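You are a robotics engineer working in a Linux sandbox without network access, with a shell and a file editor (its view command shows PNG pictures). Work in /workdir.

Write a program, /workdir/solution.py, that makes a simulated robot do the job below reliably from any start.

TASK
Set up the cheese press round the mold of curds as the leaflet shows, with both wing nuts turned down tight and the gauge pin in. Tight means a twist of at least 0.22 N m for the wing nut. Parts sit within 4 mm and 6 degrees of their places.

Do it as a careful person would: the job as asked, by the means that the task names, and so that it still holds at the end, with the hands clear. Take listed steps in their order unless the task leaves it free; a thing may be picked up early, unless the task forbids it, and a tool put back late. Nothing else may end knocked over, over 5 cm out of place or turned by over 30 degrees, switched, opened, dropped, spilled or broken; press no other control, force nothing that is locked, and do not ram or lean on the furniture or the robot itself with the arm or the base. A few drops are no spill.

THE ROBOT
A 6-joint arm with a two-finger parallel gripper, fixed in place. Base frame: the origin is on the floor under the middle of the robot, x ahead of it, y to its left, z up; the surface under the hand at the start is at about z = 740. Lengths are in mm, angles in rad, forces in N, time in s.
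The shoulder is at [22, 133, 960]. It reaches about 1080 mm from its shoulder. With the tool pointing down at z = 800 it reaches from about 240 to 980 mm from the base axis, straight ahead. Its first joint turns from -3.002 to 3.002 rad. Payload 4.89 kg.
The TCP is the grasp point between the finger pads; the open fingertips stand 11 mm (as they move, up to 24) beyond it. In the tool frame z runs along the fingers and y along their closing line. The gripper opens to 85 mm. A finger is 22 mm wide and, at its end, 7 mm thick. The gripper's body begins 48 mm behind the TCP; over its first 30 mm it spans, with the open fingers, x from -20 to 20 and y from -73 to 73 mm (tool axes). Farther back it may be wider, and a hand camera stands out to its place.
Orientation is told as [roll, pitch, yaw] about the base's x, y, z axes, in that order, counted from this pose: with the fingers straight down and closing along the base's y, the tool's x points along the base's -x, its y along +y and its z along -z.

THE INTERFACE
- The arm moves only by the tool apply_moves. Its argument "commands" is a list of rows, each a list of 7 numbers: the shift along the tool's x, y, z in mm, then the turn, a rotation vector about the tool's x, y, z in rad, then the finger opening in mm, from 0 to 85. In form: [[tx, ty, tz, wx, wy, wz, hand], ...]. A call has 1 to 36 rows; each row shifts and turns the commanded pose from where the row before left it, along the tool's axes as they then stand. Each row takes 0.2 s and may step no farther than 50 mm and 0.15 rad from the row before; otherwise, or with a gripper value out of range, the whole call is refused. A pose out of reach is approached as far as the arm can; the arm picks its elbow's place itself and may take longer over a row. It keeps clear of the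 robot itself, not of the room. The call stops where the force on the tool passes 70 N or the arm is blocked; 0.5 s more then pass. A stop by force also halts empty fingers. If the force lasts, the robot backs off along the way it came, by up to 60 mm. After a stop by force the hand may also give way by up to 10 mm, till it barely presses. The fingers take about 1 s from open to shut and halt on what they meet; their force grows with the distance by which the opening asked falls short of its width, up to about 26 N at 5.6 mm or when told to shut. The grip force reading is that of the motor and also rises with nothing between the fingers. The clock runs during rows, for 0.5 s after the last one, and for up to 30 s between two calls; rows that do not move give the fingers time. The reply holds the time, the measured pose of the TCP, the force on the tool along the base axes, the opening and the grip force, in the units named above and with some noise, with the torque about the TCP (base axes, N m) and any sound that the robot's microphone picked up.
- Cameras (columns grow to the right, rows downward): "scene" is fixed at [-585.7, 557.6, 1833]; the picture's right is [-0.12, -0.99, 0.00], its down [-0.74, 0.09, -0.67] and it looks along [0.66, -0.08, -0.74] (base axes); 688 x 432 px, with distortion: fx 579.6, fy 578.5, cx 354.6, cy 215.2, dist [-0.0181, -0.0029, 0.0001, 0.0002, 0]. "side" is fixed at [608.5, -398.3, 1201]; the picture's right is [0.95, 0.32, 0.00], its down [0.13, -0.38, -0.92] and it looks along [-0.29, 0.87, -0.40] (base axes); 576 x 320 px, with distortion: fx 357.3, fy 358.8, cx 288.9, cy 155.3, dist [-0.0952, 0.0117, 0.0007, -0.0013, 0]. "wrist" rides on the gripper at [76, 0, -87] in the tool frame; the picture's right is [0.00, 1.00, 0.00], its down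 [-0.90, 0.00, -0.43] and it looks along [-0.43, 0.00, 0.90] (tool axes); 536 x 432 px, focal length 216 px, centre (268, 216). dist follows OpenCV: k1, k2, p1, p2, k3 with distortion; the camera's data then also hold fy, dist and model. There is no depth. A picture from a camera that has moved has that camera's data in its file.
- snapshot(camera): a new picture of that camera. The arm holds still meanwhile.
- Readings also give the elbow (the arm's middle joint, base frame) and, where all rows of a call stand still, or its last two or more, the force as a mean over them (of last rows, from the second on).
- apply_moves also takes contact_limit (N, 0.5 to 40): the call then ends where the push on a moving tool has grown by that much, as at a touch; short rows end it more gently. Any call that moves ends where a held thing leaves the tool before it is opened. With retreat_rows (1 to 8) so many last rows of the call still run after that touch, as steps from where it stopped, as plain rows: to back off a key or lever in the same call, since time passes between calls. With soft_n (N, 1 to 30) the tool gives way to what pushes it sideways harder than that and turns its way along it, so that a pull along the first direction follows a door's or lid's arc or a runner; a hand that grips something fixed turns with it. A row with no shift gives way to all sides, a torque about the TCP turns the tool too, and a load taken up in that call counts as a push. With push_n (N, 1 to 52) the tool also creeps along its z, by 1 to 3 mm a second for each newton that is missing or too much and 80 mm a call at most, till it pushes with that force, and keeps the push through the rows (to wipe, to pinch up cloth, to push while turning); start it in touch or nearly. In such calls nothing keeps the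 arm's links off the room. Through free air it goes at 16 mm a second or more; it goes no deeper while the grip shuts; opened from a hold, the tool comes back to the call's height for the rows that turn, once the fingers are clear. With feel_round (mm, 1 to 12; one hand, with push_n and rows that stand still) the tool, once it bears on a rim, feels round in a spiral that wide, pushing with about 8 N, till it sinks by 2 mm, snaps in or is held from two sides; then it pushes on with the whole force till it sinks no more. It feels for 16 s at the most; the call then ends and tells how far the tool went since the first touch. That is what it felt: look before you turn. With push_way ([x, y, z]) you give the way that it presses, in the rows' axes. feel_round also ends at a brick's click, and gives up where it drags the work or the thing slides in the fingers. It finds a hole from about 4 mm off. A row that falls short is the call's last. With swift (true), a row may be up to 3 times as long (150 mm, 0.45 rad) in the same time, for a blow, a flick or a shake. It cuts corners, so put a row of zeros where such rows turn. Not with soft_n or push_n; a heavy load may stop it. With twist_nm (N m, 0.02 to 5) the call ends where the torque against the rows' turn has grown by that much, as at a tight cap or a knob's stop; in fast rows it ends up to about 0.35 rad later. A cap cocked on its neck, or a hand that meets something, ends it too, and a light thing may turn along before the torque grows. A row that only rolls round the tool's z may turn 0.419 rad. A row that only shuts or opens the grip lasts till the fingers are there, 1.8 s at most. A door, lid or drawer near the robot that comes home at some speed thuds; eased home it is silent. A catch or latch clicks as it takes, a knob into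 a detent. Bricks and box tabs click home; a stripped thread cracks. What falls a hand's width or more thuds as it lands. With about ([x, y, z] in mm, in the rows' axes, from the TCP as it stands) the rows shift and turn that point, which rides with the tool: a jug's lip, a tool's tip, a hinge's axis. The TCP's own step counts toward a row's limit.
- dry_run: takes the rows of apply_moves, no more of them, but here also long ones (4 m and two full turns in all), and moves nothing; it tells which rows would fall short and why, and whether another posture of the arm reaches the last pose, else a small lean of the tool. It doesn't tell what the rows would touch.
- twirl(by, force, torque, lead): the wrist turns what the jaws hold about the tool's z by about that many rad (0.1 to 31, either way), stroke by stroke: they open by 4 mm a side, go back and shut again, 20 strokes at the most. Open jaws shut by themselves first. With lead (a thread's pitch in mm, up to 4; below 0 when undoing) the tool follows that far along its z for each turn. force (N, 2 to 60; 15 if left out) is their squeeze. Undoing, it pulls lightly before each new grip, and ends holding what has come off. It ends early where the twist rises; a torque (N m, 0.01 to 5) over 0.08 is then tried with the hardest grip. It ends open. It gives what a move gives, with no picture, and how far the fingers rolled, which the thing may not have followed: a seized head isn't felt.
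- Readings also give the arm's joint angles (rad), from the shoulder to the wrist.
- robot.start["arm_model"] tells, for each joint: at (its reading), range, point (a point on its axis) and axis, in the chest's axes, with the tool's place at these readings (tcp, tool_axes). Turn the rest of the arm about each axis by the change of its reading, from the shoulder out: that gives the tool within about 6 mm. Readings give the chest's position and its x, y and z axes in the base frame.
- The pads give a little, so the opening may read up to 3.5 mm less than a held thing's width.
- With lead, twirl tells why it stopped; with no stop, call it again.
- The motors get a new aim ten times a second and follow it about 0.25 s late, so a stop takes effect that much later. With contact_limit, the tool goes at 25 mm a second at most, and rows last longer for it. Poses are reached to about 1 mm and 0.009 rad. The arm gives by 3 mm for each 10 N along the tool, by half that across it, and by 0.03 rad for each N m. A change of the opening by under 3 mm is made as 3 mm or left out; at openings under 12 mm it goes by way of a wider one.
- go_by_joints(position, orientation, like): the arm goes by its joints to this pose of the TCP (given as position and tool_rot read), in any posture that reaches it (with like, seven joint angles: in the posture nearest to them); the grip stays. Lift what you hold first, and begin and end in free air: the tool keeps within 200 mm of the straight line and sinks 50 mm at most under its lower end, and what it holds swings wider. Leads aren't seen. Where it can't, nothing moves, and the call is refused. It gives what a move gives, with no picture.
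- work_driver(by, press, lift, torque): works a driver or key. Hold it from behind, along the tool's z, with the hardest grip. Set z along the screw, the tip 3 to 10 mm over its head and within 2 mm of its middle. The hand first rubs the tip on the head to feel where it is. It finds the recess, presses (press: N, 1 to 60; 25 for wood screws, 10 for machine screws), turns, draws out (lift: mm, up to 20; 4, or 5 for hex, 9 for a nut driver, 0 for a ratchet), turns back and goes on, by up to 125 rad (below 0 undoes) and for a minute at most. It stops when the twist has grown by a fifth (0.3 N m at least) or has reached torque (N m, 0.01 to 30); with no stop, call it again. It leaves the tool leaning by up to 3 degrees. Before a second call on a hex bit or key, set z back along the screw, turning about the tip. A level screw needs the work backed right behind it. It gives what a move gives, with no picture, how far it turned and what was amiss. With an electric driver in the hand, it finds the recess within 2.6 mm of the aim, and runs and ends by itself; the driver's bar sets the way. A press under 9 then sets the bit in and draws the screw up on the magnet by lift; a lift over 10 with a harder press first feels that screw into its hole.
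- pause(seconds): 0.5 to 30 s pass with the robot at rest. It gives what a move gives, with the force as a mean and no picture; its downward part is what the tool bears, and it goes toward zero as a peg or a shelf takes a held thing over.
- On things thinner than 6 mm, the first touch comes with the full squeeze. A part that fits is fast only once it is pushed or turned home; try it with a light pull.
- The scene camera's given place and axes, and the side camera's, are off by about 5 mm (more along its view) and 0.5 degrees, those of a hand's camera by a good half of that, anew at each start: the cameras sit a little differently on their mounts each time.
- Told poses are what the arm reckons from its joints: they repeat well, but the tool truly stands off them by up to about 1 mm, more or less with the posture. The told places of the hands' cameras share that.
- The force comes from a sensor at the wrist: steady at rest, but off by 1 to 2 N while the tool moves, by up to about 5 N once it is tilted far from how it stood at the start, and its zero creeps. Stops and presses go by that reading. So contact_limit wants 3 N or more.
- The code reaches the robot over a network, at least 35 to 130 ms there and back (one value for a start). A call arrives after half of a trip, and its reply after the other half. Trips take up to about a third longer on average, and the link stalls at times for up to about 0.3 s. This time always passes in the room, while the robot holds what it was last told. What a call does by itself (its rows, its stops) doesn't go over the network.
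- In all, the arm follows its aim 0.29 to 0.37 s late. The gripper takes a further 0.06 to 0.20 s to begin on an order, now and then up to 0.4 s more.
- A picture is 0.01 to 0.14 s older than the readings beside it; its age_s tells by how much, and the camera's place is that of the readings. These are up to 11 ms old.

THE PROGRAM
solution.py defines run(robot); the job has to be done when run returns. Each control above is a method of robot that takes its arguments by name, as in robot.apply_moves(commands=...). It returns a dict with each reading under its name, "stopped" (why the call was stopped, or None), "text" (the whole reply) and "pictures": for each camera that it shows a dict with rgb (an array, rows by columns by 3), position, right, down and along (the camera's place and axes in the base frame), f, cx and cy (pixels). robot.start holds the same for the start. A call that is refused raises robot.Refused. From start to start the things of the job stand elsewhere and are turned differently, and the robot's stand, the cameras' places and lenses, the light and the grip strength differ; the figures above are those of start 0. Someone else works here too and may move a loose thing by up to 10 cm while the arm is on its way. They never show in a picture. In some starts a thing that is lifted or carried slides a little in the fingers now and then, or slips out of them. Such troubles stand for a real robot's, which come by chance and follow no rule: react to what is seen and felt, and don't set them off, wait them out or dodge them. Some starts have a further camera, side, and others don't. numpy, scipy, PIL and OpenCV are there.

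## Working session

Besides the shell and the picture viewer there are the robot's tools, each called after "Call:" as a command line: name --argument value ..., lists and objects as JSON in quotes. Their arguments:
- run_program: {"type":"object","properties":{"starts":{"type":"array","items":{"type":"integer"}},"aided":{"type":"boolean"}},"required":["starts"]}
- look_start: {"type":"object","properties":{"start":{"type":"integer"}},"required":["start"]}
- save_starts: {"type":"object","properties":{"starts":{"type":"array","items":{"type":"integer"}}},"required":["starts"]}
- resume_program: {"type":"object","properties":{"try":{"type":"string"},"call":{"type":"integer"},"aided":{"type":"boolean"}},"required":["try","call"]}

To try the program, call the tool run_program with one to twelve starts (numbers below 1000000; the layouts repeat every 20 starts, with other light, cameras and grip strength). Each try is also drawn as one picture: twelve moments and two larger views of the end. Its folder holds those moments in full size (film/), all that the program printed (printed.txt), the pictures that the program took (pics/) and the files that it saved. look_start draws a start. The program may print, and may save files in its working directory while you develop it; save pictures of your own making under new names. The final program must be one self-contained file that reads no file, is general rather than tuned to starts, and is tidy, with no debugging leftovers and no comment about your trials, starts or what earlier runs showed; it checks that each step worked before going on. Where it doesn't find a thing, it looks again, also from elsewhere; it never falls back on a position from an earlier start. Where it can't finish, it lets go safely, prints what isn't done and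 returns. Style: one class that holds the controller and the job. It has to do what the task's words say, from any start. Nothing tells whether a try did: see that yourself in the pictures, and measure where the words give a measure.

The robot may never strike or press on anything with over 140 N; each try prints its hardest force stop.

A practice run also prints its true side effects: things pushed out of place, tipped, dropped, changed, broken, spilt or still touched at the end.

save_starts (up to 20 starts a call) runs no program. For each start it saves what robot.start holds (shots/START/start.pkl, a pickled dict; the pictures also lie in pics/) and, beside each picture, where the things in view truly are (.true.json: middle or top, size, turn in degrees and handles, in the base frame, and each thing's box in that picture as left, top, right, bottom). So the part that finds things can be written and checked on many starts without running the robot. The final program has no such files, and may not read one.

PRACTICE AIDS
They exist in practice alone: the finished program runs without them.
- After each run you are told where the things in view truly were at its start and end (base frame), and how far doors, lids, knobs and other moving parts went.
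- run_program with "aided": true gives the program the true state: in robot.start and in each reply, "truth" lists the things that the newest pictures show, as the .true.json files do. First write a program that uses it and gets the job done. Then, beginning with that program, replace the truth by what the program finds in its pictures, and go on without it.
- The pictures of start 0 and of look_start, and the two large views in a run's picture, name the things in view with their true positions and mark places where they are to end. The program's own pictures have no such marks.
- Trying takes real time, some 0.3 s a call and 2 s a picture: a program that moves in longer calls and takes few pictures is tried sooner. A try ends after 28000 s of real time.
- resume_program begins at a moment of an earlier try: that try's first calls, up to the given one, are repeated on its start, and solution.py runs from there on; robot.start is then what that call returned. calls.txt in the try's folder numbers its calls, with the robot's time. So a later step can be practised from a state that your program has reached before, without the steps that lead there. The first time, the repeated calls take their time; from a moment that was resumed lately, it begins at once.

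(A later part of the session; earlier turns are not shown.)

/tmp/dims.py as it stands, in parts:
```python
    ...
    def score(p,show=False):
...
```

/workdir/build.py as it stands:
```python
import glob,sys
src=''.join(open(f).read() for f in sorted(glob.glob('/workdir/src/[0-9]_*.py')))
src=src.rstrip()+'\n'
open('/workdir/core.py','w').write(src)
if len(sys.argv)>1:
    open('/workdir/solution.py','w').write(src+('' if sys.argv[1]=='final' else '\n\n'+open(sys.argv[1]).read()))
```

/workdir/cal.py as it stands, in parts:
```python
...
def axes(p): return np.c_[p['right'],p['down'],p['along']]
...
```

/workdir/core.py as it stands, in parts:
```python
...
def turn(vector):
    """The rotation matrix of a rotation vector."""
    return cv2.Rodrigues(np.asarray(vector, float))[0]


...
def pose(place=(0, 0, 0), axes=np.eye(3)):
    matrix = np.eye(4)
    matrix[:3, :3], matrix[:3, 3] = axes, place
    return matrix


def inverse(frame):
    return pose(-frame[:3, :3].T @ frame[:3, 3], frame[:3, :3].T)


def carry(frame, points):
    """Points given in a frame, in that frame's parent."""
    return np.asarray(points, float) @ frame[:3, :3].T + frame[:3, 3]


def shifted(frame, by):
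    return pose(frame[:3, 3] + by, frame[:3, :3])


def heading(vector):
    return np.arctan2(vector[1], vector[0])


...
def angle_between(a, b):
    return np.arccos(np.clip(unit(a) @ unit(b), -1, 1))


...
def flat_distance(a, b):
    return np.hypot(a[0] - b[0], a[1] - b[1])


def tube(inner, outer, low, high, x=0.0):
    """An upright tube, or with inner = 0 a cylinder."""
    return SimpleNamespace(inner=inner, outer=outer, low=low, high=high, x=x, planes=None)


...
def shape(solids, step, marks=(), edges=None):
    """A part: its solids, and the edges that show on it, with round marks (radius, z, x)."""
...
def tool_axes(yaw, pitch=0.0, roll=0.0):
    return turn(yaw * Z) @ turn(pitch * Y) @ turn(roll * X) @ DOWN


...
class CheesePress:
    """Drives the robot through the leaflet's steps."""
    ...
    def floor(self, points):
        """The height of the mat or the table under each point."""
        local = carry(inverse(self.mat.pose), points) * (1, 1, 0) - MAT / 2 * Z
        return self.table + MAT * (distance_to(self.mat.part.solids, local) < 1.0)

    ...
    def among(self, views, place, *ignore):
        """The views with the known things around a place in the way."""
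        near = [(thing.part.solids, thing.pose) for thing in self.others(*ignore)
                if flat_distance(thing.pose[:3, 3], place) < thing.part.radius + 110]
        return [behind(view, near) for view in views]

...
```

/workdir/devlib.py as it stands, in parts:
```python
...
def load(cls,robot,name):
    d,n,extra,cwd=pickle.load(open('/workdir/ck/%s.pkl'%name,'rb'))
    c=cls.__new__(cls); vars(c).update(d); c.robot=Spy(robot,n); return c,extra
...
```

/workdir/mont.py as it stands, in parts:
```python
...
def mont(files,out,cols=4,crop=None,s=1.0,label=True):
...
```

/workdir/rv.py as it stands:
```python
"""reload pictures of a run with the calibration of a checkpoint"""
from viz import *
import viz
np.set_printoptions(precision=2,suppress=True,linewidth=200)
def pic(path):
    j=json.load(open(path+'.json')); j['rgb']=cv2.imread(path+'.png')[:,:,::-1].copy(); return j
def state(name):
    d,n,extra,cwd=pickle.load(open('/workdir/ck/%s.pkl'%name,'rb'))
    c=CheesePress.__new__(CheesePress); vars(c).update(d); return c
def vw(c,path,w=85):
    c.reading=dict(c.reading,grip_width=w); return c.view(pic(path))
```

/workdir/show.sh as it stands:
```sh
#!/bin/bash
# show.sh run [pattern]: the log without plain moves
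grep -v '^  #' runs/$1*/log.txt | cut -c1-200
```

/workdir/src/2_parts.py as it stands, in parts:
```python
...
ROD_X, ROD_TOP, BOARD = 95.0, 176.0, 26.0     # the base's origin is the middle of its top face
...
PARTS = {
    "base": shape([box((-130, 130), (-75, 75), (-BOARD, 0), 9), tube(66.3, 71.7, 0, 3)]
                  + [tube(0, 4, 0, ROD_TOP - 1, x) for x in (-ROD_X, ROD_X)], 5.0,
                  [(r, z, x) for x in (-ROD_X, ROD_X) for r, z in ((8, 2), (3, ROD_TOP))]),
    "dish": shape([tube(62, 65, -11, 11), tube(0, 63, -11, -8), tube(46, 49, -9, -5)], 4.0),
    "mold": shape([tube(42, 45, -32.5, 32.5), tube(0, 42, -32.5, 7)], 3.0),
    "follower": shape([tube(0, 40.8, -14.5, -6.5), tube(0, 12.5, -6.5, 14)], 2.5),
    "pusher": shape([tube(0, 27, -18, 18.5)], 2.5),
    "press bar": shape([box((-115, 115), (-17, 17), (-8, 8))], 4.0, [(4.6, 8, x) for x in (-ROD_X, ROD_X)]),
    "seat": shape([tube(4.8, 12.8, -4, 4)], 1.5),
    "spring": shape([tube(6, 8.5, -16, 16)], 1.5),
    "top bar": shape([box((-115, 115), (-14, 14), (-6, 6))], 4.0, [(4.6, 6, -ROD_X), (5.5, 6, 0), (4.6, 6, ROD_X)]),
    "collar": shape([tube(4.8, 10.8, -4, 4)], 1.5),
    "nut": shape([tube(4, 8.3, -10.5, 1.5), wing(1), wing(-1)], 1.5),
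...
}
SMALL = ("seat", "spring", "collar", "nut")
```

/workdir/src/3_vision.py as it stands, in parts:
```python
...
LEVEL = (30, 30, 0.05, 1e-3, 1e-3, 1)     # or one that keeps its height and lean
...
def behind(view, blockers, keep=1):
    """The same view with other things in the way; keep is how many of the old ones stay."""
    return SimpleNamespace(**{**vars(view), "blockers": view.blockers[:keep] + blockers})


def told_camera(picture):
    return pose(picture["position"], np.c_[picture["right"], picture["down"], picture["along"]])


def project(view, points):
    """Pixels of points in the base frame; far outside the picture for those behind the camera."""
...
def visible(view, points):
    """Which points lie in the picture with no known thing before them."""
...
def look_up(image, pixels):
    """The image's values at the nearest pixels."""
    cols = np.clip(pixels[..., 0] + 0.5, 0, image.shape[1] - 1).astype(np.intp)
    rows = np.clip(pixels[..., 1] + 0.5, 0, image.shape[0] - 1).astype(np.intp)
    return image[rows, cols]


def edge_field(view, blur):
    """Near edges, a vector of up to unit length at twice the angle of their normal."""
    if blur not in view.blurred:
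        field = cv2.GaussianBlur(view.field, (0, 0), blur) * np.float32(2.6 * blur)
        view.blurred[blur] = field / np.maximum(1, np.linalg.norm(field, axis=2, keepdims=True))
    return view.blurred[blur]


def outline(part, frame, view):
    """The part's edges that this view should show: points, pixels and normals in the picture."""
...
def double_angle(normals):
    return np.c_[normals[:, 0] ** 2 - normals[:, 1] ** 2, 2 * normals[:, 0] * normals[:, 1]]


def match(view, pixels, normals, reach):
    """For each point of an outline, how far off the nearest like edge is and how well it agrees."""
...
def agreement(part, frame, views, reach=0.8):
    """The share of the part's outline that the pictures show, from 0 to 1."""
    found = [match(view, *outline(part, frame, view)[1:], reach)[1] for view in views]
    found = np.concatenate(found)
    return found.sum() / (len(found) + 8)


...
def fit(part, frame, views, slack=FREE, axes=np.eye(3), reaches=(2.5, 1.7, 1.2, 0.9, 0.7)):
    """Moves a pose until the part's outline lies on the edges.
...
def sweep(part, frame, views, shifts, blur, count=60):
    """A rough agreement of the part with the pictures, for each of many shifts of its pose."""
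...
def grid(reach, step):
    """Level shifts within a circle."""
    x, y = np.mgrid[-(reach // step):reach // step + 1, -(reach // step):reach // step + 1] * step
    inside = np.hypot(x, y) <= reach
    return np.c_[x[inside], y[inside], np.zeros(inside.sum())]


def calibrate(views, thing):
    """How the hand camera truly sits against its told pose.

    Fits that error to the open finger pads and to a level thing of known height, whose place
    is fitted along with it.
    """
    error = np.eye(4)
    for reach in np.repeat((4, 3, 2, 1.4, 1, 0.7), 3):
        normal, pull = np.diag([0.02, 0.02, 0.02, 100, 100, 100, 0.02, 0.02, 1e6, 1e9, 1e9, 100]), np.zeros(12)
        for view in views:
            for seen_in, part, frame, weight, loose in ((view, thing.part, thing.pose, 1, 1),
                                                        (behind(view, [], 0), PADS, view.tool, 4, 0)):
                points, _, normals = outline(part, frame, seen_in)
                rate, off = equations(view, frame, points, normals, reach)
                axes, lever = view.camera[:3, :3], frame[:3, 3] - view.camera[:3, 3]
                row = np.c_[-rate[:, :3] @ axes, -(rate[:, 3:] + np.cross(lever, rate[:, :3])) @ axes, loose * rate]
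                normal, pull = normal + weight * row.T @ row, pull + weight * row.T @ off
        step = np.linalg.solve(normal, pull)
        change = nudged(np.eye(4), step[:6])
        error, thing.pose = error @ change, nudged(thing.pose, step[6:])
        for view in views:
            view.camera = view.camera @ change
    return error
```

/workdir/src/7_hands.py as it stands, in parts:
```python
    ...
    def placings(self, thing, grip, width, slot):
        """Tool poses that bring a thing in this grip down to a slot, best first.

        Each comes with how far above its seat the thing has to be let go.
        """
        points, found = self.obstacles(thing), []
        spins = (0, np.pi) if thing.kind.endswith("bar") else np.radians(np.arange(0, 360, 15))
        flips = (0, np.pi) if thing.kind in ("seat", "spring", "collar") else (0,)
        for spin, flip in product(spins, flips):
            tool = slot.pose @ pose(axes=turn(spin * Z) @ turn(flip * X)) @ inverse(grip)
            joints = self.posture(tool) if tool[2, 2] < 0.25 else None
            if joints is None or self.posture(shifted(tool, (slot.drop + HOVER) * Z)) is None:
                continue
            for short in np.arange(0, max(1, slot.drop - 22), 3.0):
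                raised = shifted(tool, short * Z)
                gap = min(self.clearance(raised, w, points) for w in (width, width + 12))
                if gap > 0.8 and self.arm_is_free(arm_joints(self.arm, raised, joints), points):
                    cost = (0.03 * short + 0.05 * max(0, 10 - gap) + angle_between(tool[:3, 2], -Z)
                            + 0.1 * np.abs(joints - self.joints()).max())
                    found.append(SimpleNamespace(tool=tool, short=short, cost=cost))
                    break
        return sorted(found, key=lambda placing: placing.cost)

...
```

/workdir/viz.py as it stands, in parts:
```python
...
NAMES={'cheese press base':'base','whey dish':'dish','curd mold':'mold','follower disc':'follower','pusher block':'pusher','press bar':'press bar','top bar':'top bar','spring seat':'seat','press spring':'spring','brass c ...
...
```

```bash
cd /workdir
python3 - <<'EOF'
s=open('/workdir/src/2_parts.py').read()
s=s.replace('tube(4.8, 12.8, -4, 4)','tube(4.8, 12.7, -3.2, 3.2)').replace('tube(4.8, 10.8, -4, 4)','tube(4.8, 10.6, -3.3, 3.3)').replace('tube(6, 8.5, -16, 16)','tube(6.2, 8.5, -15, 15)')
s=s.replace('''SMALL = ("seat", "spring", "collar", "nut")
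''','''SMALL = ("seat", "spring", "collar", "nut")


def resting(height, tilt=0, step=360, span=360, rolls=(0,)):
    """Poses of a part whose middle is so high over a top, with its axis tilted by so many degrees."""
    return [pose(height * Z, turn(yaw * Z) @ turn(np.radians(tilt) * X) @ turn(np.radians(roll) * Z))
            for yaw in np.radians(np.arange(0, span, step)) for roll in rolls]


RESTING = {     # how each part may lie about; the first pose is the upright one
    "mat": resting(0),
    "base": resting(BOARD),
    "dish": resting(11),
    "mold": resting(32.5),
    "follower": resting(14.5) + resting(12, 14, 45),
    "pusher": resting(19) + resting(15, 21, 45),
    "press bar": resting(8),
    "top bar": resting(6),
    "pin": resting(40),
    "seat": resting(4) + resting(12.5, 48, 30) + resting(13, 90, 22.5, 180),
    "collar": resting(4) + resting(11, 48, 30) + resting(11, 90, 22.5, 180),
    "spring": resting(16) + resting(8.5, 90, 15, 180) + resting(15, 55, 30),
    "nut": (resting(10.5, 0, 15, 180) + resting(8.5, 90, 15, rolls=(0, 18, -18)) + resting(9.5, 90, 30, rolls=(40, -40))
            + resting(10, 140, 20) + resting(10.5, 180, 15, 180)),
}
TELLTALE = {"mat": 0, "base": 1, "dish": 11, "mold": 32.5, "follower": -6.5, "pusher": 18.5,
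            "press bar": 8, "top bar": 6, "pin": 39}      # the level of the edges that give a part away
''')
open('/workdir/src/2_parts.py','w').write(s)

s=open('/workdir/src/3_vision.py').read()
s=s.replace('''def calibrate(''','''def chart(middle, half, step=2.0):
    """The cells of a level map: its middle's pose and its half lengths along that pose's x and y."""
    y, x = np.mgrid[-half[1]:half[1] + 1:step, -half[0]:half[0] + 1:step]
    return SimpleNamespace(cells=carry(middle, np.dstack([x, y, 0 * x])), axes=middle[:3, :3], step=step)


def edge_map(views, area, z):
    """The views' edges laid on a map at height z: their mean doubled direction, and their strength."""
    cells = (area.cells * (1, 1, 0) + z * Z).reshape(-1, 3)
    total, strength, count = np.zeros(len(cells), complex), np.zeros(len(cells)), np.full(len(cells), 0.1)
    for view in views:
        seen = np.flatnonzero(visible(view, cells))
        pixels = project(view, cells[seen])
        field = look_up(edge_field(view, 1.2), pixels) @ (1, 1j)
        normals = np.c_[np.cos(np.angle(field) / 2), np.sin(np.angle(field) / 2)]
        dx, dy = (((project(view, cells[seen] + way) - pixels) * normals).sum(1) for way in area.axes.T[:2])
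        weight = (250 / np.linalg.norm(cells[seen] - view.camera[:3, 3], axis=1)) ** 2
        total[seen] += weight * abs(field) * np.exp(2j * np.arctan2(dy, dx))
        strength[seen] += weight * abs(field)
        count[seen] += weight
    return tuple((value / count).reshape(area.cells.shape[:2]) for value in (total, strength))


def peaks(score, apart, count):
    """Rows and columns of the highest peaks that lie so many cells apart."""
    tops = np.argwhere(score >= cv2.dilate(score, np.ones((2 * apart + 1,) * 2)))
    return sorted(map(tuple, tops), key=lambda top: -score[top])[:count]


def likely_poses(kind, views, area, floor, count=3):
    """Upright poses on a floor at which a large part's telltale edges seem to show."""
    z = floor + RESTING[kind][0][2, 3]
    field = edge_map(views, area, z + TELLTALE[kind])[0]
    field = cv2.GaussianBlur(np.dstack([field.real, field.imag]).astype(np.float32), (0, 0), 1.0)
    edges = PARTS[kind].edges[abs(PARTS[kind].edges[:, 2] - TELLTALE[kind]) < 2.5]
    half = int(PARTS[kind].radius / area.step) + 2
    round_part = PARTS[kind].solids[0].planes is None
    yaws, scores = [0.0] if round_part else np.arange(0, np.pi, min(0.05, 6 / PARTS[kind].radius)), []
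    for yaw in yaws:
        cols, rows = (edges[:, :3] @ turn(yaw * Z).T / area.step + half + 0.5).astype(int).T[:2]
        kernel = np.zeros((2 * half + 1, 2 * half + 1, 2), np.float32)
        np.add.at(kernel, (rows, cols), -double_angle(edges[:, 3:] @ turn(yaw * Z).T) / len(edges))
        scores.append(sum(cv2.filter2D(field[..., i], -1, kernel[..., i], borderType=cv2.BORDER_CONSTANT)
                          for i in (0, 1)))
    best = np.argmax(scores, axis=0)
    return [pose((*area.cells[top][:2], z), turn(yaws[best[top]] * Z) @ area.axes)
            for top in peaks(np.max(scores, axis=0), 8, count)]


def likely_places(views, area, z):
    """Places at which edges of all directions crowd together, as they do on a small part."""
    field, strength = edge_map(views, area, z)
    real, imag, strength = (cv2.GaussianBlur(value, (0, 0), 7 / area.step)
                            for value in (field.real, field.imag, strength))
    crowd = strength - np.hypot(real, imag)
    return [(area.cells[top] * (1, 1, 0), crowd[top]) for top in peaks(crowd, 6, 40) if crowd[top] > 0.04]


def evidence(part, frame, views):
    """By how much, in mm a view, the outline that shows outweighs that which is missing."""
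    found = np.concatenate([match(view, *outline(part, frame, view)[1:], 0.8)[1] for view in views])
    return (found - 0.3).sum() * part.step / len(views)


def best_pose(part, guesses, views, shifts):
    """The pose that suits the views best, starting from guesses that may be off by the shifts."""
    rough = []
    for guess in guesses:
        scores = sweep(part, guess, views, shifts, 1.3, 50)
        rough.append((scores.max(), shifted(guess, shifts[scores.argmax()])))
    rough.sort(key=lambda item: -item[0])
    fits = [fit(part, frame, views, (10, 10, 3, 0.3, 0.3, 1)) for _, frame in rough[:1 + min(3, len(rough) // 8)]]
    return max(fits, key=lambda frame: evidence(part, frame, views))


def calibrate(''')
open('/workdir/src/3_vision.py','w').write(s)
EOF
python3 build.py
cat > off.py <<'EOF'
from rv import *
import time
def thing(kind,frame): return SimpleNamespace(kind=kind,part=PARTS[kind],pose=frame,placed=False)
def offline(path,ncal=4):
    d=pickle.load(open('/workdir/runs/'+path+'/shots.pkl','rb'))
    c=CheesePress(SimpleNamespace(start=d['start']))
    truth=[dict(x,kind=NAMES[x['name']]) for x in d['truth'] if x['name'] in NAMES]
    m=np.array([inverse(pose(p['reading']['position'],tool_axes(*p['reading']['tool_rot'][::-1])))@told_camera(p) for p in d['shots']]).mean(0)
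    c.mount=pose(m[:3,3],Rotation.from_matrix(m[:3,:3]).as_matrix())
    b=[x for x in truth if x['kind']=='base'][0]
    c.base=thing('base',pose(np.array(b['centre'])-75*Z,turn(Z*np.radians((b['yaw']+135)%180-135))))
    c.mount_error=calibrate([c.view(p) for p in d['shots'][:ncal]],c.base)
    views=[c.view(p) for p in d['shots']]
    for v in views: v.tag=v.picture['tag']
    c.things=[c.base]
    return c,views,truth
def near(truth,p):
    x=min(truth,key=lambda x:flat_distance(x['centre'],p)); return x['kind'],round(flat_distance(x['centre'],p),1),x['centre'][2],x['tilt']
EOF
cat > /tmp/s1.py <<'EOF'
import sys; sys.path.insert(0,'/workdir')
from off import *
ims=[]
for r in ('006_start1','006_start17'):
    c,views,truth=offline(r); S=[v for v in views if v.tag=='survey']
    area=chart(c.base.pose@pose([0,-80,0]),(560,230))
    t=time.time()
    for k in ('mat','dish','mold','follower','pusher','press bar','top bar','pin'):
        t=time.time(); ar=chart(c.base.pose@pose([0,-40,0]),(520,240),4.) if k=='mat' else area
        L=likely_poses(k,S,ar,752); print(k,[near(truth,f[:3,3])[:2] for f in L] if k!='mat' else [carry(inverse(c.base.pose),f[:3,3]) for f in L],round(time.time()-t,1))
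    for p,s in likely_places(S,area,756): print('  ',near(truth,p)[:2],round(s,3),end='')
    f,st=edge_map(S,area,756); ims+=[cv2.cvtColor(np.clip(x*400,0,255).astype(np.uint8)[::-1],cv2.COLOR_GRAY2BGR) for x in (abs(f),st)]
    print()
mont(ims,'/workdir/pics/a.png',2,s=1.25)
EOF
python3 /tmp/s1.py
```

```text
mat [array([  0., -36., -26.]), array([104., -36., -26.]), array([236.  , -36.  , -25.99])] 2.3
dish [('dish', np.float64(1.3)), ('base', np.float64(12.0)), ('base', np.float64(8.1))] 1.4
mold [('mold', np.float64(1.5)), ('dish', np.float64(37.1)), ('mold', np.float64(82.5))] 1.3
follower [('follower', np.float64(1.7)), ('dish', np.float64(10.6)), ('pusher', np.float64(175.3))] 1.4
pusher [('mold', np.float64(21.1)), ('pusher', np.float64(4.0)), ('base', np.float64(40.5))] 1.2
press bar [('press bar', np.float64(1.3)), ('top bar', np.float64(5.2)), ('base', np.float64(96.0))] 2.6
top bar [('top bar', np.float64(1.8)), ('top bar', np.float64(43.0)), ('top bar', np.float64(57.0))] 2.6
pin [('pin', np.float64(1.2)), ('dish', np.float64(75.8)), ('pusher', np.float64(124.9))] 1.3
   ('collar', np.float64(5.3)) 0.622   ('base', np.float64(69.7)) 0.583   ('collar', np.float64(4.4)) 0.558   ('pusher', np.float64(25.1)) 0.542   ('mold', np.float64(105.4)) 0.542   ('spring', np.float64(11.0)) 0.52   ('collar', np.float64(87.6)) 0.502   ('base', np.float64(70.3)) 0.502   ('seat', np.float64(125.5)) 0.498   ('seat', np.float64(3.7)) 0.496   ('mold', np.float64(44.8)) 0.495   ('base', np.float64(132.3)) 0.476   ('collar', np.float64(134.8)) 0.475   ('pusher', np.float64(39.1)) 0.473   ('collar', np.float64(23.0)) 0.472   ('spring', np.float64(2.5)) 0.464   ('pin', np.float64(10.6)) 0.463   ('base', np.float64(96.1)) 0.463   ('dish', np.float64(108.7)) 0.46   ('collar', np.float64(61.5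)) 0.458   ('nut', np.float64(3.8)) 0.457   ('mold', np.float64(50.8)) 0.455   ('seat', np.float64(123.5)) 0.442   ('seat', np.float64(104.2)) 0.438   ('mold', np.float64(96.3)) 0.422   ('pusher', np.float64(159.2)) 0.417   ('mold', np.float64(158.5)) 0.412   ('dish', np.float64(103.4)) 0.41   ('follower', np.float64(3.1)) 0.409   ('seat', np.float64(121.6)) 0.404   ('dish', np.float64(133.1)) 0.404   ('mold', np.float64(178.1)) 0.402   ('seat', np.float64(81.8)) 0.397   ('collar', np.float64(45.9)) 0.396   ('mold', np.float64(144.2)) 0.396   ('collar', np.float64(30.3)) 0.395   ('follower', np.float64(149.3)) 0.393   ('pusher', np.float64(61.1)) 0.392   ('pusher', np.float64(176.2)) 0.389   ('press bar', np.float64(111.3)) 0.386
mat [array([  0.  , -60.  , -25.99]), array([ 80.  , -60.  , -25.99]), array([-100.,  -60.,  -26.])] 2.3
dish [('dish', np.float64(1.2)), ('base', np.float64(10.8)), ('mold', np.float64(30.3))] 1.4
mold [('mold', np.float64(0.6)), ('dish', np.float64(31.5)), ('dish', np.float64(48.2))] 1.2
follower [('follower', np.float64(0.8)), ('dish', np.float64(10.1)), ('dish', np.float64(33.5))] 1.6
pusher [('pusher', np.float64(6.8)), ('mold', np.float64(9.9)), ('base', np.float64(150.7))] 1.4
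press bar [('press bar', np.float64(1.4)), ('top bar', np.float64(4.2)), ('base', np.float64(119.3))] 2.7
top bar [('top bar', np.float64(0.2)), ('base', np.float64(115.6)), ('base', np.float64(110.6))] 2.7
pin [('pin', np.float64(1.9)), ('mold', np.float64(174.5)), ('mold', np.float64(160.2))] 1.2
   ('base', np.float64(68.3)) 0.538   ('mold', np.float64(42.3)) 0.515   ('base', np.float64(84.7)) 0.511   ('mold', np.float64(50.2)) 0.51   ('collar', np.float64(3.9)) 0.509   ('mold', np.float64(76.9)) 0.479   ('base', np.float64(65.1)) 0.464   ('base', np.float64(153.9)) 0.464   ('seat', np.float64(2.9)) 0.461   ('collar', np.float64(5.4)) 0.458   ('spring', np.float64(126.5)) 0.454   ('nut', np.float64(131.6)) 0.444   ('spring', np.float64(97.5)) 0.438   ('pin', np.float64(10.3)) 0.435   ('nut', np.float64(5.4)) 0.43   ('base', np.float64(93.2)) 0.42   ('mold', np.float64(71.8)) 0.416   ('dish', np.float64(98.7)) 0.414   ('spring', np.float64(7.4)) 0.41   ('nut', np.float64(135.7)) 0.402   ('spring', np.float64(98.7)) 0.4   ('mold', np.float64(148.2)) 0.397   ('mold', np.float64(153.4)) 0.395   ('dish', np.float64(119.3)) 0.393   ('nut', np.float64(2.1)) 0.387   ('nut', np.float64(85.2)) 0.386   ('press bar', np.float64(111.7)) 0.385   ('follower', np.float64(9.8)) 0.385   ('pusher', np.float64(34.1)) 0.384   ('nut', np.float64(82.4)) 0.383   ('mold', np.float64(112.4)) 0.38   ('dish', np.float64(108.5)) 0.379   ('spring', np.float64(83.6)) 0.37   ('mold', np.float64(174.9)) 0.37   ('pusher', np.float64(12.6)) 0.366   ('spring', np.float64(107.6)) 0.359   ('mold', np.float64(167.2)) 0.356   ('nut', np.float64(68.0)) 0.355   ('mold', np.float64(146.0)) 0.354   ('mold', np.float64(35.0)) 0.353
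```

View /workdir/pics/a.png

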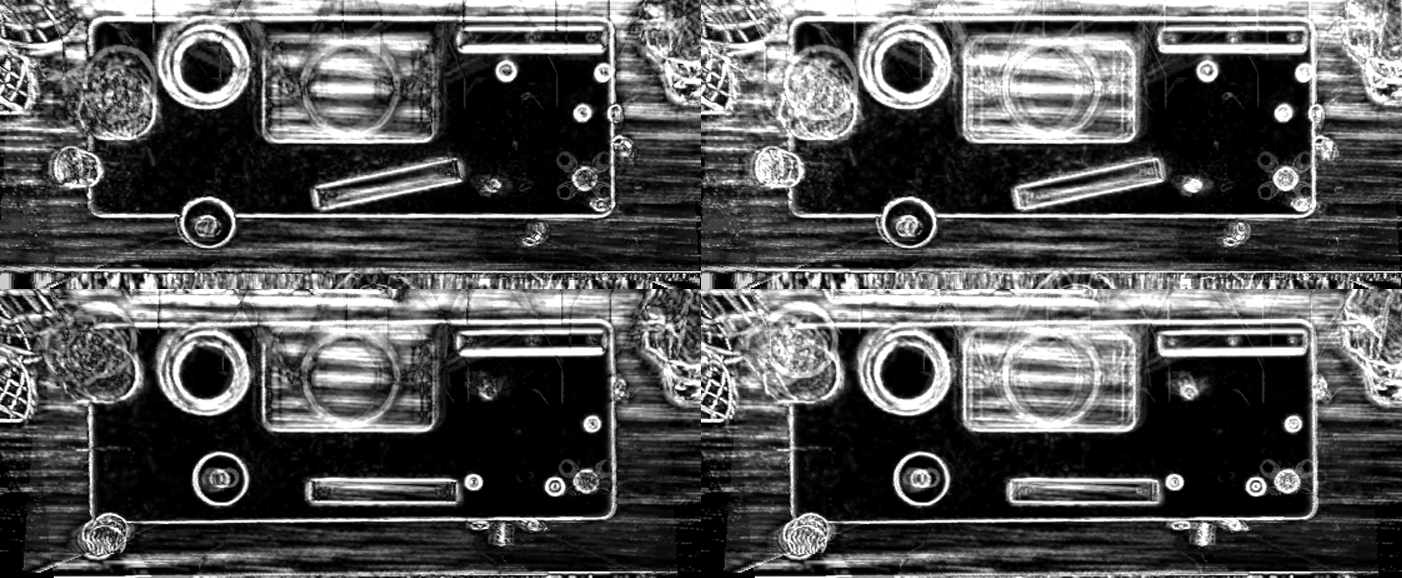

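```bash
cd /workdir && python3 - <<'EOF'
s=open('/workdir/src/3_vision.py').read()
old=s[s.index("def likely_places"):s.index("def evidence")]
new='''def likely_places(views, area, z):
    """Small spots at which edges of all directions crowd together, as they do on a small part."""
    field, strength = edge_map(views, area, z)
    real, imag, strength = (cv2.GaussianBlur(value, (0, 0), 6 / area.step)
                            for value in (field.real, field.imag, strength))
    crowd = strength - np.hypot(real, imag)
    crowd -= cv2.GaussianBlur(crowd, (0, 0), 22 / area.step)
    return [(area.cells[top] * (1, 1, 0), crowd[top]) for top in peaks(crowd, 5, 40) if crowd[top] > 0.05]


'''
s=s.replace(old,new)
open('/workdir/src/3_vision.py','w').write(s)
s=open('/workdir/src/2_parts.py').read()
s=s.replace('''def resting(''','''def make_thing(kind, frame):
    return SimpleNamespace(kind=kind, part=PARTS[kind], pose=frame, placed=False, seen=0.0)


def resting(''')
open('/workdir/src/2_parts.py','w').write(s)
EOF
cat > src/6_search.py <<'EOF'
    # ------------------------------------------------------------------------ finding things

    def best_views(self, views, place, count=4):
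        """The nearest of the views that show a place, with the known things in the way."""
        probes = place + grid(10, 10)
        views = [view for view in self.among(views, place) if visible(view, probes).mean() > 0.5]
        return sorted(views, key=lambda view: np.linalg.norm(view.camera[:3, 3] - place))[:count]

    def identify(self, kind, views, guess, reach):
        """A thing of this kind as it best suits the views, near a level guess of where it stands."""
        place, part = guess[:3, 3] * (1, 1, 0), PARTS[kind]
        floors = np.unique(self.floor(place + grid(part.radius + 4, part.radius / 2)))
        guesses = [pose(place, guess[:3, :3]) @ rest for rest in RESTING[kind]]
        frame = best_pose(part, guesses, views, np.vstack([grid(reach, 2.0) + z * Z for z in floors]))
        heights = floors + RESTING[kind][0][2, 3]
        level = heights[abs(heights - frame[2, 3]).argmin()]
        up = frame[:3, 2] * (np.sign(frame[2, 2]) if kind in REVERSIBLE else 1)
        if angle_between(up, Z) < 0.1 and abs(level - frame[2, 3]) < 3 and kind != "pin":
            frame = fit(part, pose((*frame[:2, 3], level), turn(heading(frame[:3, 0]) * Z)), views, LEVEL)
        thing = make_thing(kind, frame)
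        thing.seen, thing.evidence = agreement(part, frame, views), evidence(part, frame, views)
        return thing

EOF
sed -i 's/^SMALL = .*/&\nREVERSIBLE = ("seat", "spring", "collar")/' src/2_parts.py
sed -i 's/if thing.kind in ("seat", "spring", "collar") else/if thing.kind in REVERSIBLE else/' src/7_hands.py
python3 build.py
cat > /tmp/s1.py <<'EOF'
import sys; sys.path.insert(0,'/workdir')
from off import *
for r in sys.argv[1:]:
    c,views,truth=offline(r); S=[v for v in views if v.tag=='survey']
    f=likely_poses('mat',S,chart(c.base.pose@pose([0,-40,0]),(520,240),4.),752)[0]
    c.mat=make_thing('mat',fit(PARTS['mat'],f,S,LEVEL,reaches=(4,3,2,1.4,1))); print('mat',agreement(c.mat.part,c.mat.pose,S))
    area=chart(c.mat.pose@pose([0,-40,0]),(520,200))
    mask=lambda:[behind(v,[(t.part.solids,t.pose) for t in c.things]) for v in S]
    for k in ('dish','mold','follower','press bar','top bar','pusher','pin'):
        t=time.time(); L=likely_poses(k,mask(),area,752)
        T=[c.identify(k,c.best_views(S,f[:3,3]+8*Z,6) or S,f,6) for f in L]
        print(k,[(*near(truth,x.pose[:3,3])[:2],round(x.seen,2)) for x in T],round(time.time()-t,1))
        c.things.append(max(T,key=lambda x:x.seen))
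    c.things.append(make_thing('stand',shifted(c.things[-1].pose,-33*Z)))
    for p,s in likely_places(mask(),area,756)[:22]:
        t=time.time(); vs=c.best_views(S,p+756*Z)
        if not vs: continue
        T=[c.identify(k,vs,pose(p),8) for k in SMALL]; b=max(T,key=lambda x:x.evidence)
        print(near(truth,p),round(s,2),len(vs),'|',' '.join('%s %.2f %.0f'%(x.kind[:3],x.seen,x.evidence) for x in T),'|',b.kind,near(truth,b.pose[:3,3])[1],round(b.pose[2,3]),round(np.degrees(angle_between(b.pose[:3,2],Z))),round(time.time()-t,1))
EOF
python3 /tmp/s1.py 006_start1 006_start17 | sed 's/np.float64//g'
```

```text
mat 0.7646267645497077
dish [('dish', (1.3), (0.64)), ('mold', (12.7), (0.2)), ('mold', (13.7), (0.2))] 2.2
mold [('mold', (1.1), (0.78)), ('dish', (33.8), (0.28)), ('pusher', (126.7), (0.21))] 2.0
follower [('follower', (1.5), (0.73)), ('dish', (5.6), (0.22)), ('seat', (1.9), (0.17))] 2.8
press bar [('press bar', (1.3), (0.81)), ('top bar', (3.8), (0.52)), ('base', (108.6), (0.57))] 3.4
top bar [('top bar', (1.6), (0.89)), ('collar', (54.1), (0.58)), ('base', (97.5), (0.39))] 3.5
pusher [('pusher', (0.5), (0.75)), ('base', (39.2), (0.31)), ('base', (100.9), (0.24))] 3.0
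pin [('pin', (0.3), (0.64)), ('dish', (75.9), (0.15)), ('mold', (148.2), (0.22))] 2.5
('collar', (4.0), 756.0, 0) 0.5 4 | sea 0.50 36 spr 0.26 -6 col 0.80 81 nut 0.29 -1 | collar 1.1 756 0 1.6
('collar', (2.4), 756.0, 0) 0.44 4 | sea 0.59 50 spr 0.40 16 col 0.80 80 nut 0.39 19 | collar 0.9 756 0 1.4
('seat', (6.1), 756.0, 0) 0.41 4 | sea 0.82 93 spr 0.27 -4 col 0.53 37 nut 0.31 3 | seat 1.3 756 0 1.6
('spring', (10.4), 768.0, 0) 0.4 4 | sea 0.40 18 spr 0.71 70 col 0.39 15 nut 0.31 2 | spring 1.3 768 0 1.7
('spring', (4.9), 768.0, 0) 0.4 4 | sea 0.34 7 spr 0.70 65 col 0.39 15 nut 0.27 -6 | spring 0.7 768 0 1.8
('mold', (106.3), 784.0, 0) 0.38 4 | sea 0.30 0 spr 0.35 8 col 0.29 -1 nut 0.23 -14 | spring 120.0 753 77 1.5
('collar', (22.6), 756.0, 0) 0.32 4 | sea 0.39 15 spr 0.34 7 col 0.40 14 nut 0.33 9 | seat 14.8 747 95 1.4
('nut', (2.8), 749.0, 89) 0.3 4 | sea 0.36 11 spr 0.32 5 col 0.29 -1 nut 0.61 76 | nut 1.5 749 89 1.6
('collar', (61.4), 756.0, 0) 0.28 4 | sea 0.33 5 spr 0.25 -6 col 0.43 14 nut 0.37 15 | nut 74.7 743 97 1.3
('follower', (46.7), 764.0, 14) 0.28 4 | sea 0.40 13 spr 0.37 10 col 0.40 13 nut 0.41 12 | seat 51.1 754 94 1.5
('mold', (182.1), 784.0, 0) 0.26 2 | sea 0.47 28 spr 0.39 17 col 0.51 32 nut 0.33 8 | collar 172.2 754 48 0.6
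('collar', (86.2), 756.0, 0) 0.26 4 | sea 0.25 -7 spr 0.33 6 col 0.23 -9 nut 0.25 -10 | spring 86.9 750 61 1.2
('mold', (129.6), 784.0, 0) 0.26 4 | sea 0.36 10 spr 0.37 12 col 0.37 11 nut 0.30 -0 | spring 123.0 755 92 1.4
('mold', (81.4), 784.0, 0) 0.24 1 | sea 0.41 19 spr 0.40 21 col 0.45 25 nut 0.25 -9 | collar 77.4 751 117 0.4
('seat', (12.0), 753.0, 52) 0.24 4 | sea 0.47 25 spr 0.30 2 col 0.44 18 nut 0.27 -4 | seat 2.4 758 59 1.6
('pusher', (37.7), 768.0, 24) 0.24 4 | sea 0.33 4 spr 0.56 35 col 0.42 13 nut 0.25 -6 | spring 43.8 755 86 1.5
('mold', (158.3), 784.0, 0) 0.23 4 | sea 0.19 -18 spr 0.29 -2 col 0.27 -3 nut 0.32 6 | nut 153.8 749 127 1.5
('seat', (10.2), 753.0, 52) 0.23 4 | sea 0.70 64 spr 0.29 -1 col 0.49 27 nut 0.33 8 | seat 1.1 754 53 1.8
('pusher', (129.9), 768.0, 24) 0.22 4 | sea 0.29 -1 spr 0.18 -13 col 0.30 1 nut 0.26 -6 | collar 139.3 750 42 1.5
('collar', (30.0), 756.0, 0) 0.22 4 | sea 0.37 11 spr 0.34 7 col 0.37 11 nut 0.30 1 | collar 28.9 768 95 1.4
('mold', (146.1), 784.0, 0) 0.22 3 | sea 0.19 -15 spr 0.24 -7 col 0.25 -5 nut 0.27 -5 | collar 135.5 752 81 1.0
('follower', (49.4), 764.0, 14) 0.21 4 | sea 0.34 7 spr 0.24 -9 col 0.35 7 nut 0.19 -18 | collar 53.2 750 92 1.9
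mat 0.7150604273306308
dish [('dish', (0.8), (0.54)), ('mold', (19.3), (0.21)), ('base', (80.5), (0.1))] 2.1
mold [('mold', (1.4), (0.67)), ('dish', (18.6), (0.32)), ('dish', (52.5), (0.16))] 2.1
follower [('follower', (0.7), (0.65)), ('dish', (10.2), (0.2)), ('mold', (4.2), (0.31))] 3.0
press bar [('top bar', (2.0), (0.52)), ('press bar', (1.1), (0.89)), ('top bar', (32.8), (0.28))] 3.2
top bar [('top bar', (0.7), (0.84)), ('top bar', (28.4), (0.31)), ('press bar', (30.6), (0.45))] 3.4
pusher [('pusher', (1.2), (0.79)), ('mold', (110.0), (0.29)), ('base', (50.8), (0.3))] 2.7
pin [('pin', (1.2), (0.58)), ('mold', (118.9), (0.18)), ('mold', (50.7), (0.18))] 2.3
('collar', (1.9), 756.0, 0) 0.45 4 | sea 0.37 14 spr 0.26 -6 col 0.83 84 nut 0.22 -17 | collar 0.6 756 6 1.5
('collar', (2.7), 756.0, 0) 0.42 4 | sea 0.33 6 spr 0.23 -12 col 0.81 83 nut 0.25 -10 | collar 1.0 756 0 1.7
('seat', (4.4), 756.0, 0) 0.39 4 | sea 0.73 76 spr 0.24 -9 col 0.46 26 nut 0.22 -16 | seat 0.6 756 0 1.5
('nut', (1.3), 750.0, 0) 0.34 4 | sea 0.46 25 spr 0.34 7 col 0.44 20 nut 0.56 63 | nut 0.8 750 0 1.6
('nut', (6.5), 750.0, 143) 0.34 4 | sea 0.36 11 spr 0.29 -1 col 0.36 11 nut 0.52 55 | nut 1.5 749 145 1.4
('spring', (9.4), 768.0, 0) 0.34 4 | sea 0.35 11 spr 0.63 61 col 0.38 14 nut 0.29 -2 | spring 0.6 768 0 1.6
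('nut', (42.6), 750.0, 143) 0.24 4 | sea 0.25 -7 spr 0.33 6 col 0.29 -1 nut 0.25 -12 | spring 39.5 759 84 1.7
('mold', (103.9), 784.0, 0) 0.24 4 | sea 0.28 -1 spr 0.34 7 col 0.29 -0 nut 0.17 -26 | spring 114.4 757 84 1.5
('mold', (132.4), 784.0, 0) 0.23 4 | sea 0.28 -2 spr 0.28 -1 col 0.28 -1 nut 0.18 -22 | collar 134.9 759 93 1.5
('nut', (136.1), 750.0, 143) 0.23 4 | sea 0.23 -11 spr 0.30 1 col 0.26 -5 nut 0.26 -9 | spring 141.5 754 57 1.1
('nut', (40.3), 750.0, 143) 0.22 4 | sea 0.31 2 spr 0.24 -10 col 0.32 4 nut 0.27 -8 | collar 45.8 767 97 1.4
('mold', (112.9), 784.0, 0) 0.21 3 | sea 0.24 -7 spr 0.25 -5 col 0.24 -5 nut 0.20 -19 | collar 100.0 756 71 1.0
('mold', (64.7), 784.0, 0) 0.21 1 | sea 0.43 27 spr 0.22 -9 col 0.40 17 nut 0.36 17 | seat 68.8 765 43 0.4
('mold', (121.7), 784.0, 0) 0.21 4 | sea 0.34 7 spr 0.16 -22 col 0.34 6 nut 0.19 -24 | seat 129.5 749 39 1.3
('nut', (74.3), 750.0, 143) 0.2 4 | sea 0.31 3 spr 0.33 6 col 0.32 3 nut 0.27 -5 | spring 77.9 744 96 1.3
('press bar', (114.5), 760.0, 0) 0.2 4 | sea 0.30 1 spr 0.63 25 col 0.34 6 nut 0.27 -3 | spring 106.7 762 89 1.6
('nut', (87.1), 750.0, 143) 0.2 4 | sea 0.26 -6 spr 0.23 -11 col 0.31 2 nut 0.23 -15 | collar 96.1 747 69 1.2
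('nut', (92.1), 750.0, 143) 0.2 4 | sea 0.26 -6 spr 0.26 -6 col 0.35 8 nut 0.22 -19 | collar 97.3 755 58 1.3
('mold', (72.3), 784.0, 0) 0.2 4 | sea 0.22 -13 spr 0.27 -5 col 0.24 -8 nut 0.22 -18 | spring 72.6 755 80 1.5
('collar', (49.9), 756.0, 0) 0.19 4 | sea 0.27 -4 spr 0.25 -9 col 0.31 2 nut 0.24 -15 | collar 41.7 772 96 1.6
('nut', (83.7), 750.0, 143) 0.19 4 | sea 0.26 -5 spr 0.23 -11 col 0.17 -18 nut 0.18 -28 | seat 76.3 752 56 1.2
('spring', (10.6), 749.0, 90) 0.19 4 | sea 0.29 -1 spr 0.45 28 col 0.35 8 nut 0.26 -9 | spring 2.1 748 94 1.2
```

```bash
cd /workdir && ls && wc -l src/*.py
```

```text
__pycache__
build.py
cal.py
ck
collect.py
core.py
dev.py
devlib.py
geo.py
mont.py
off.py
ortho.py
pics
runs
rv.py
shots
show.sh
solution.py
src
start0
t1.py
t2.py
t3.py
tool_list.py
viz.py
  183 src/1_geometry.py
  131 src/2_parts.py
  285 src/3_vision.py
   63 src/4_arm.py
  212 src/5_control.py
   23 src/6_search.py
  160 src/7_hands.py
 1057 total
```

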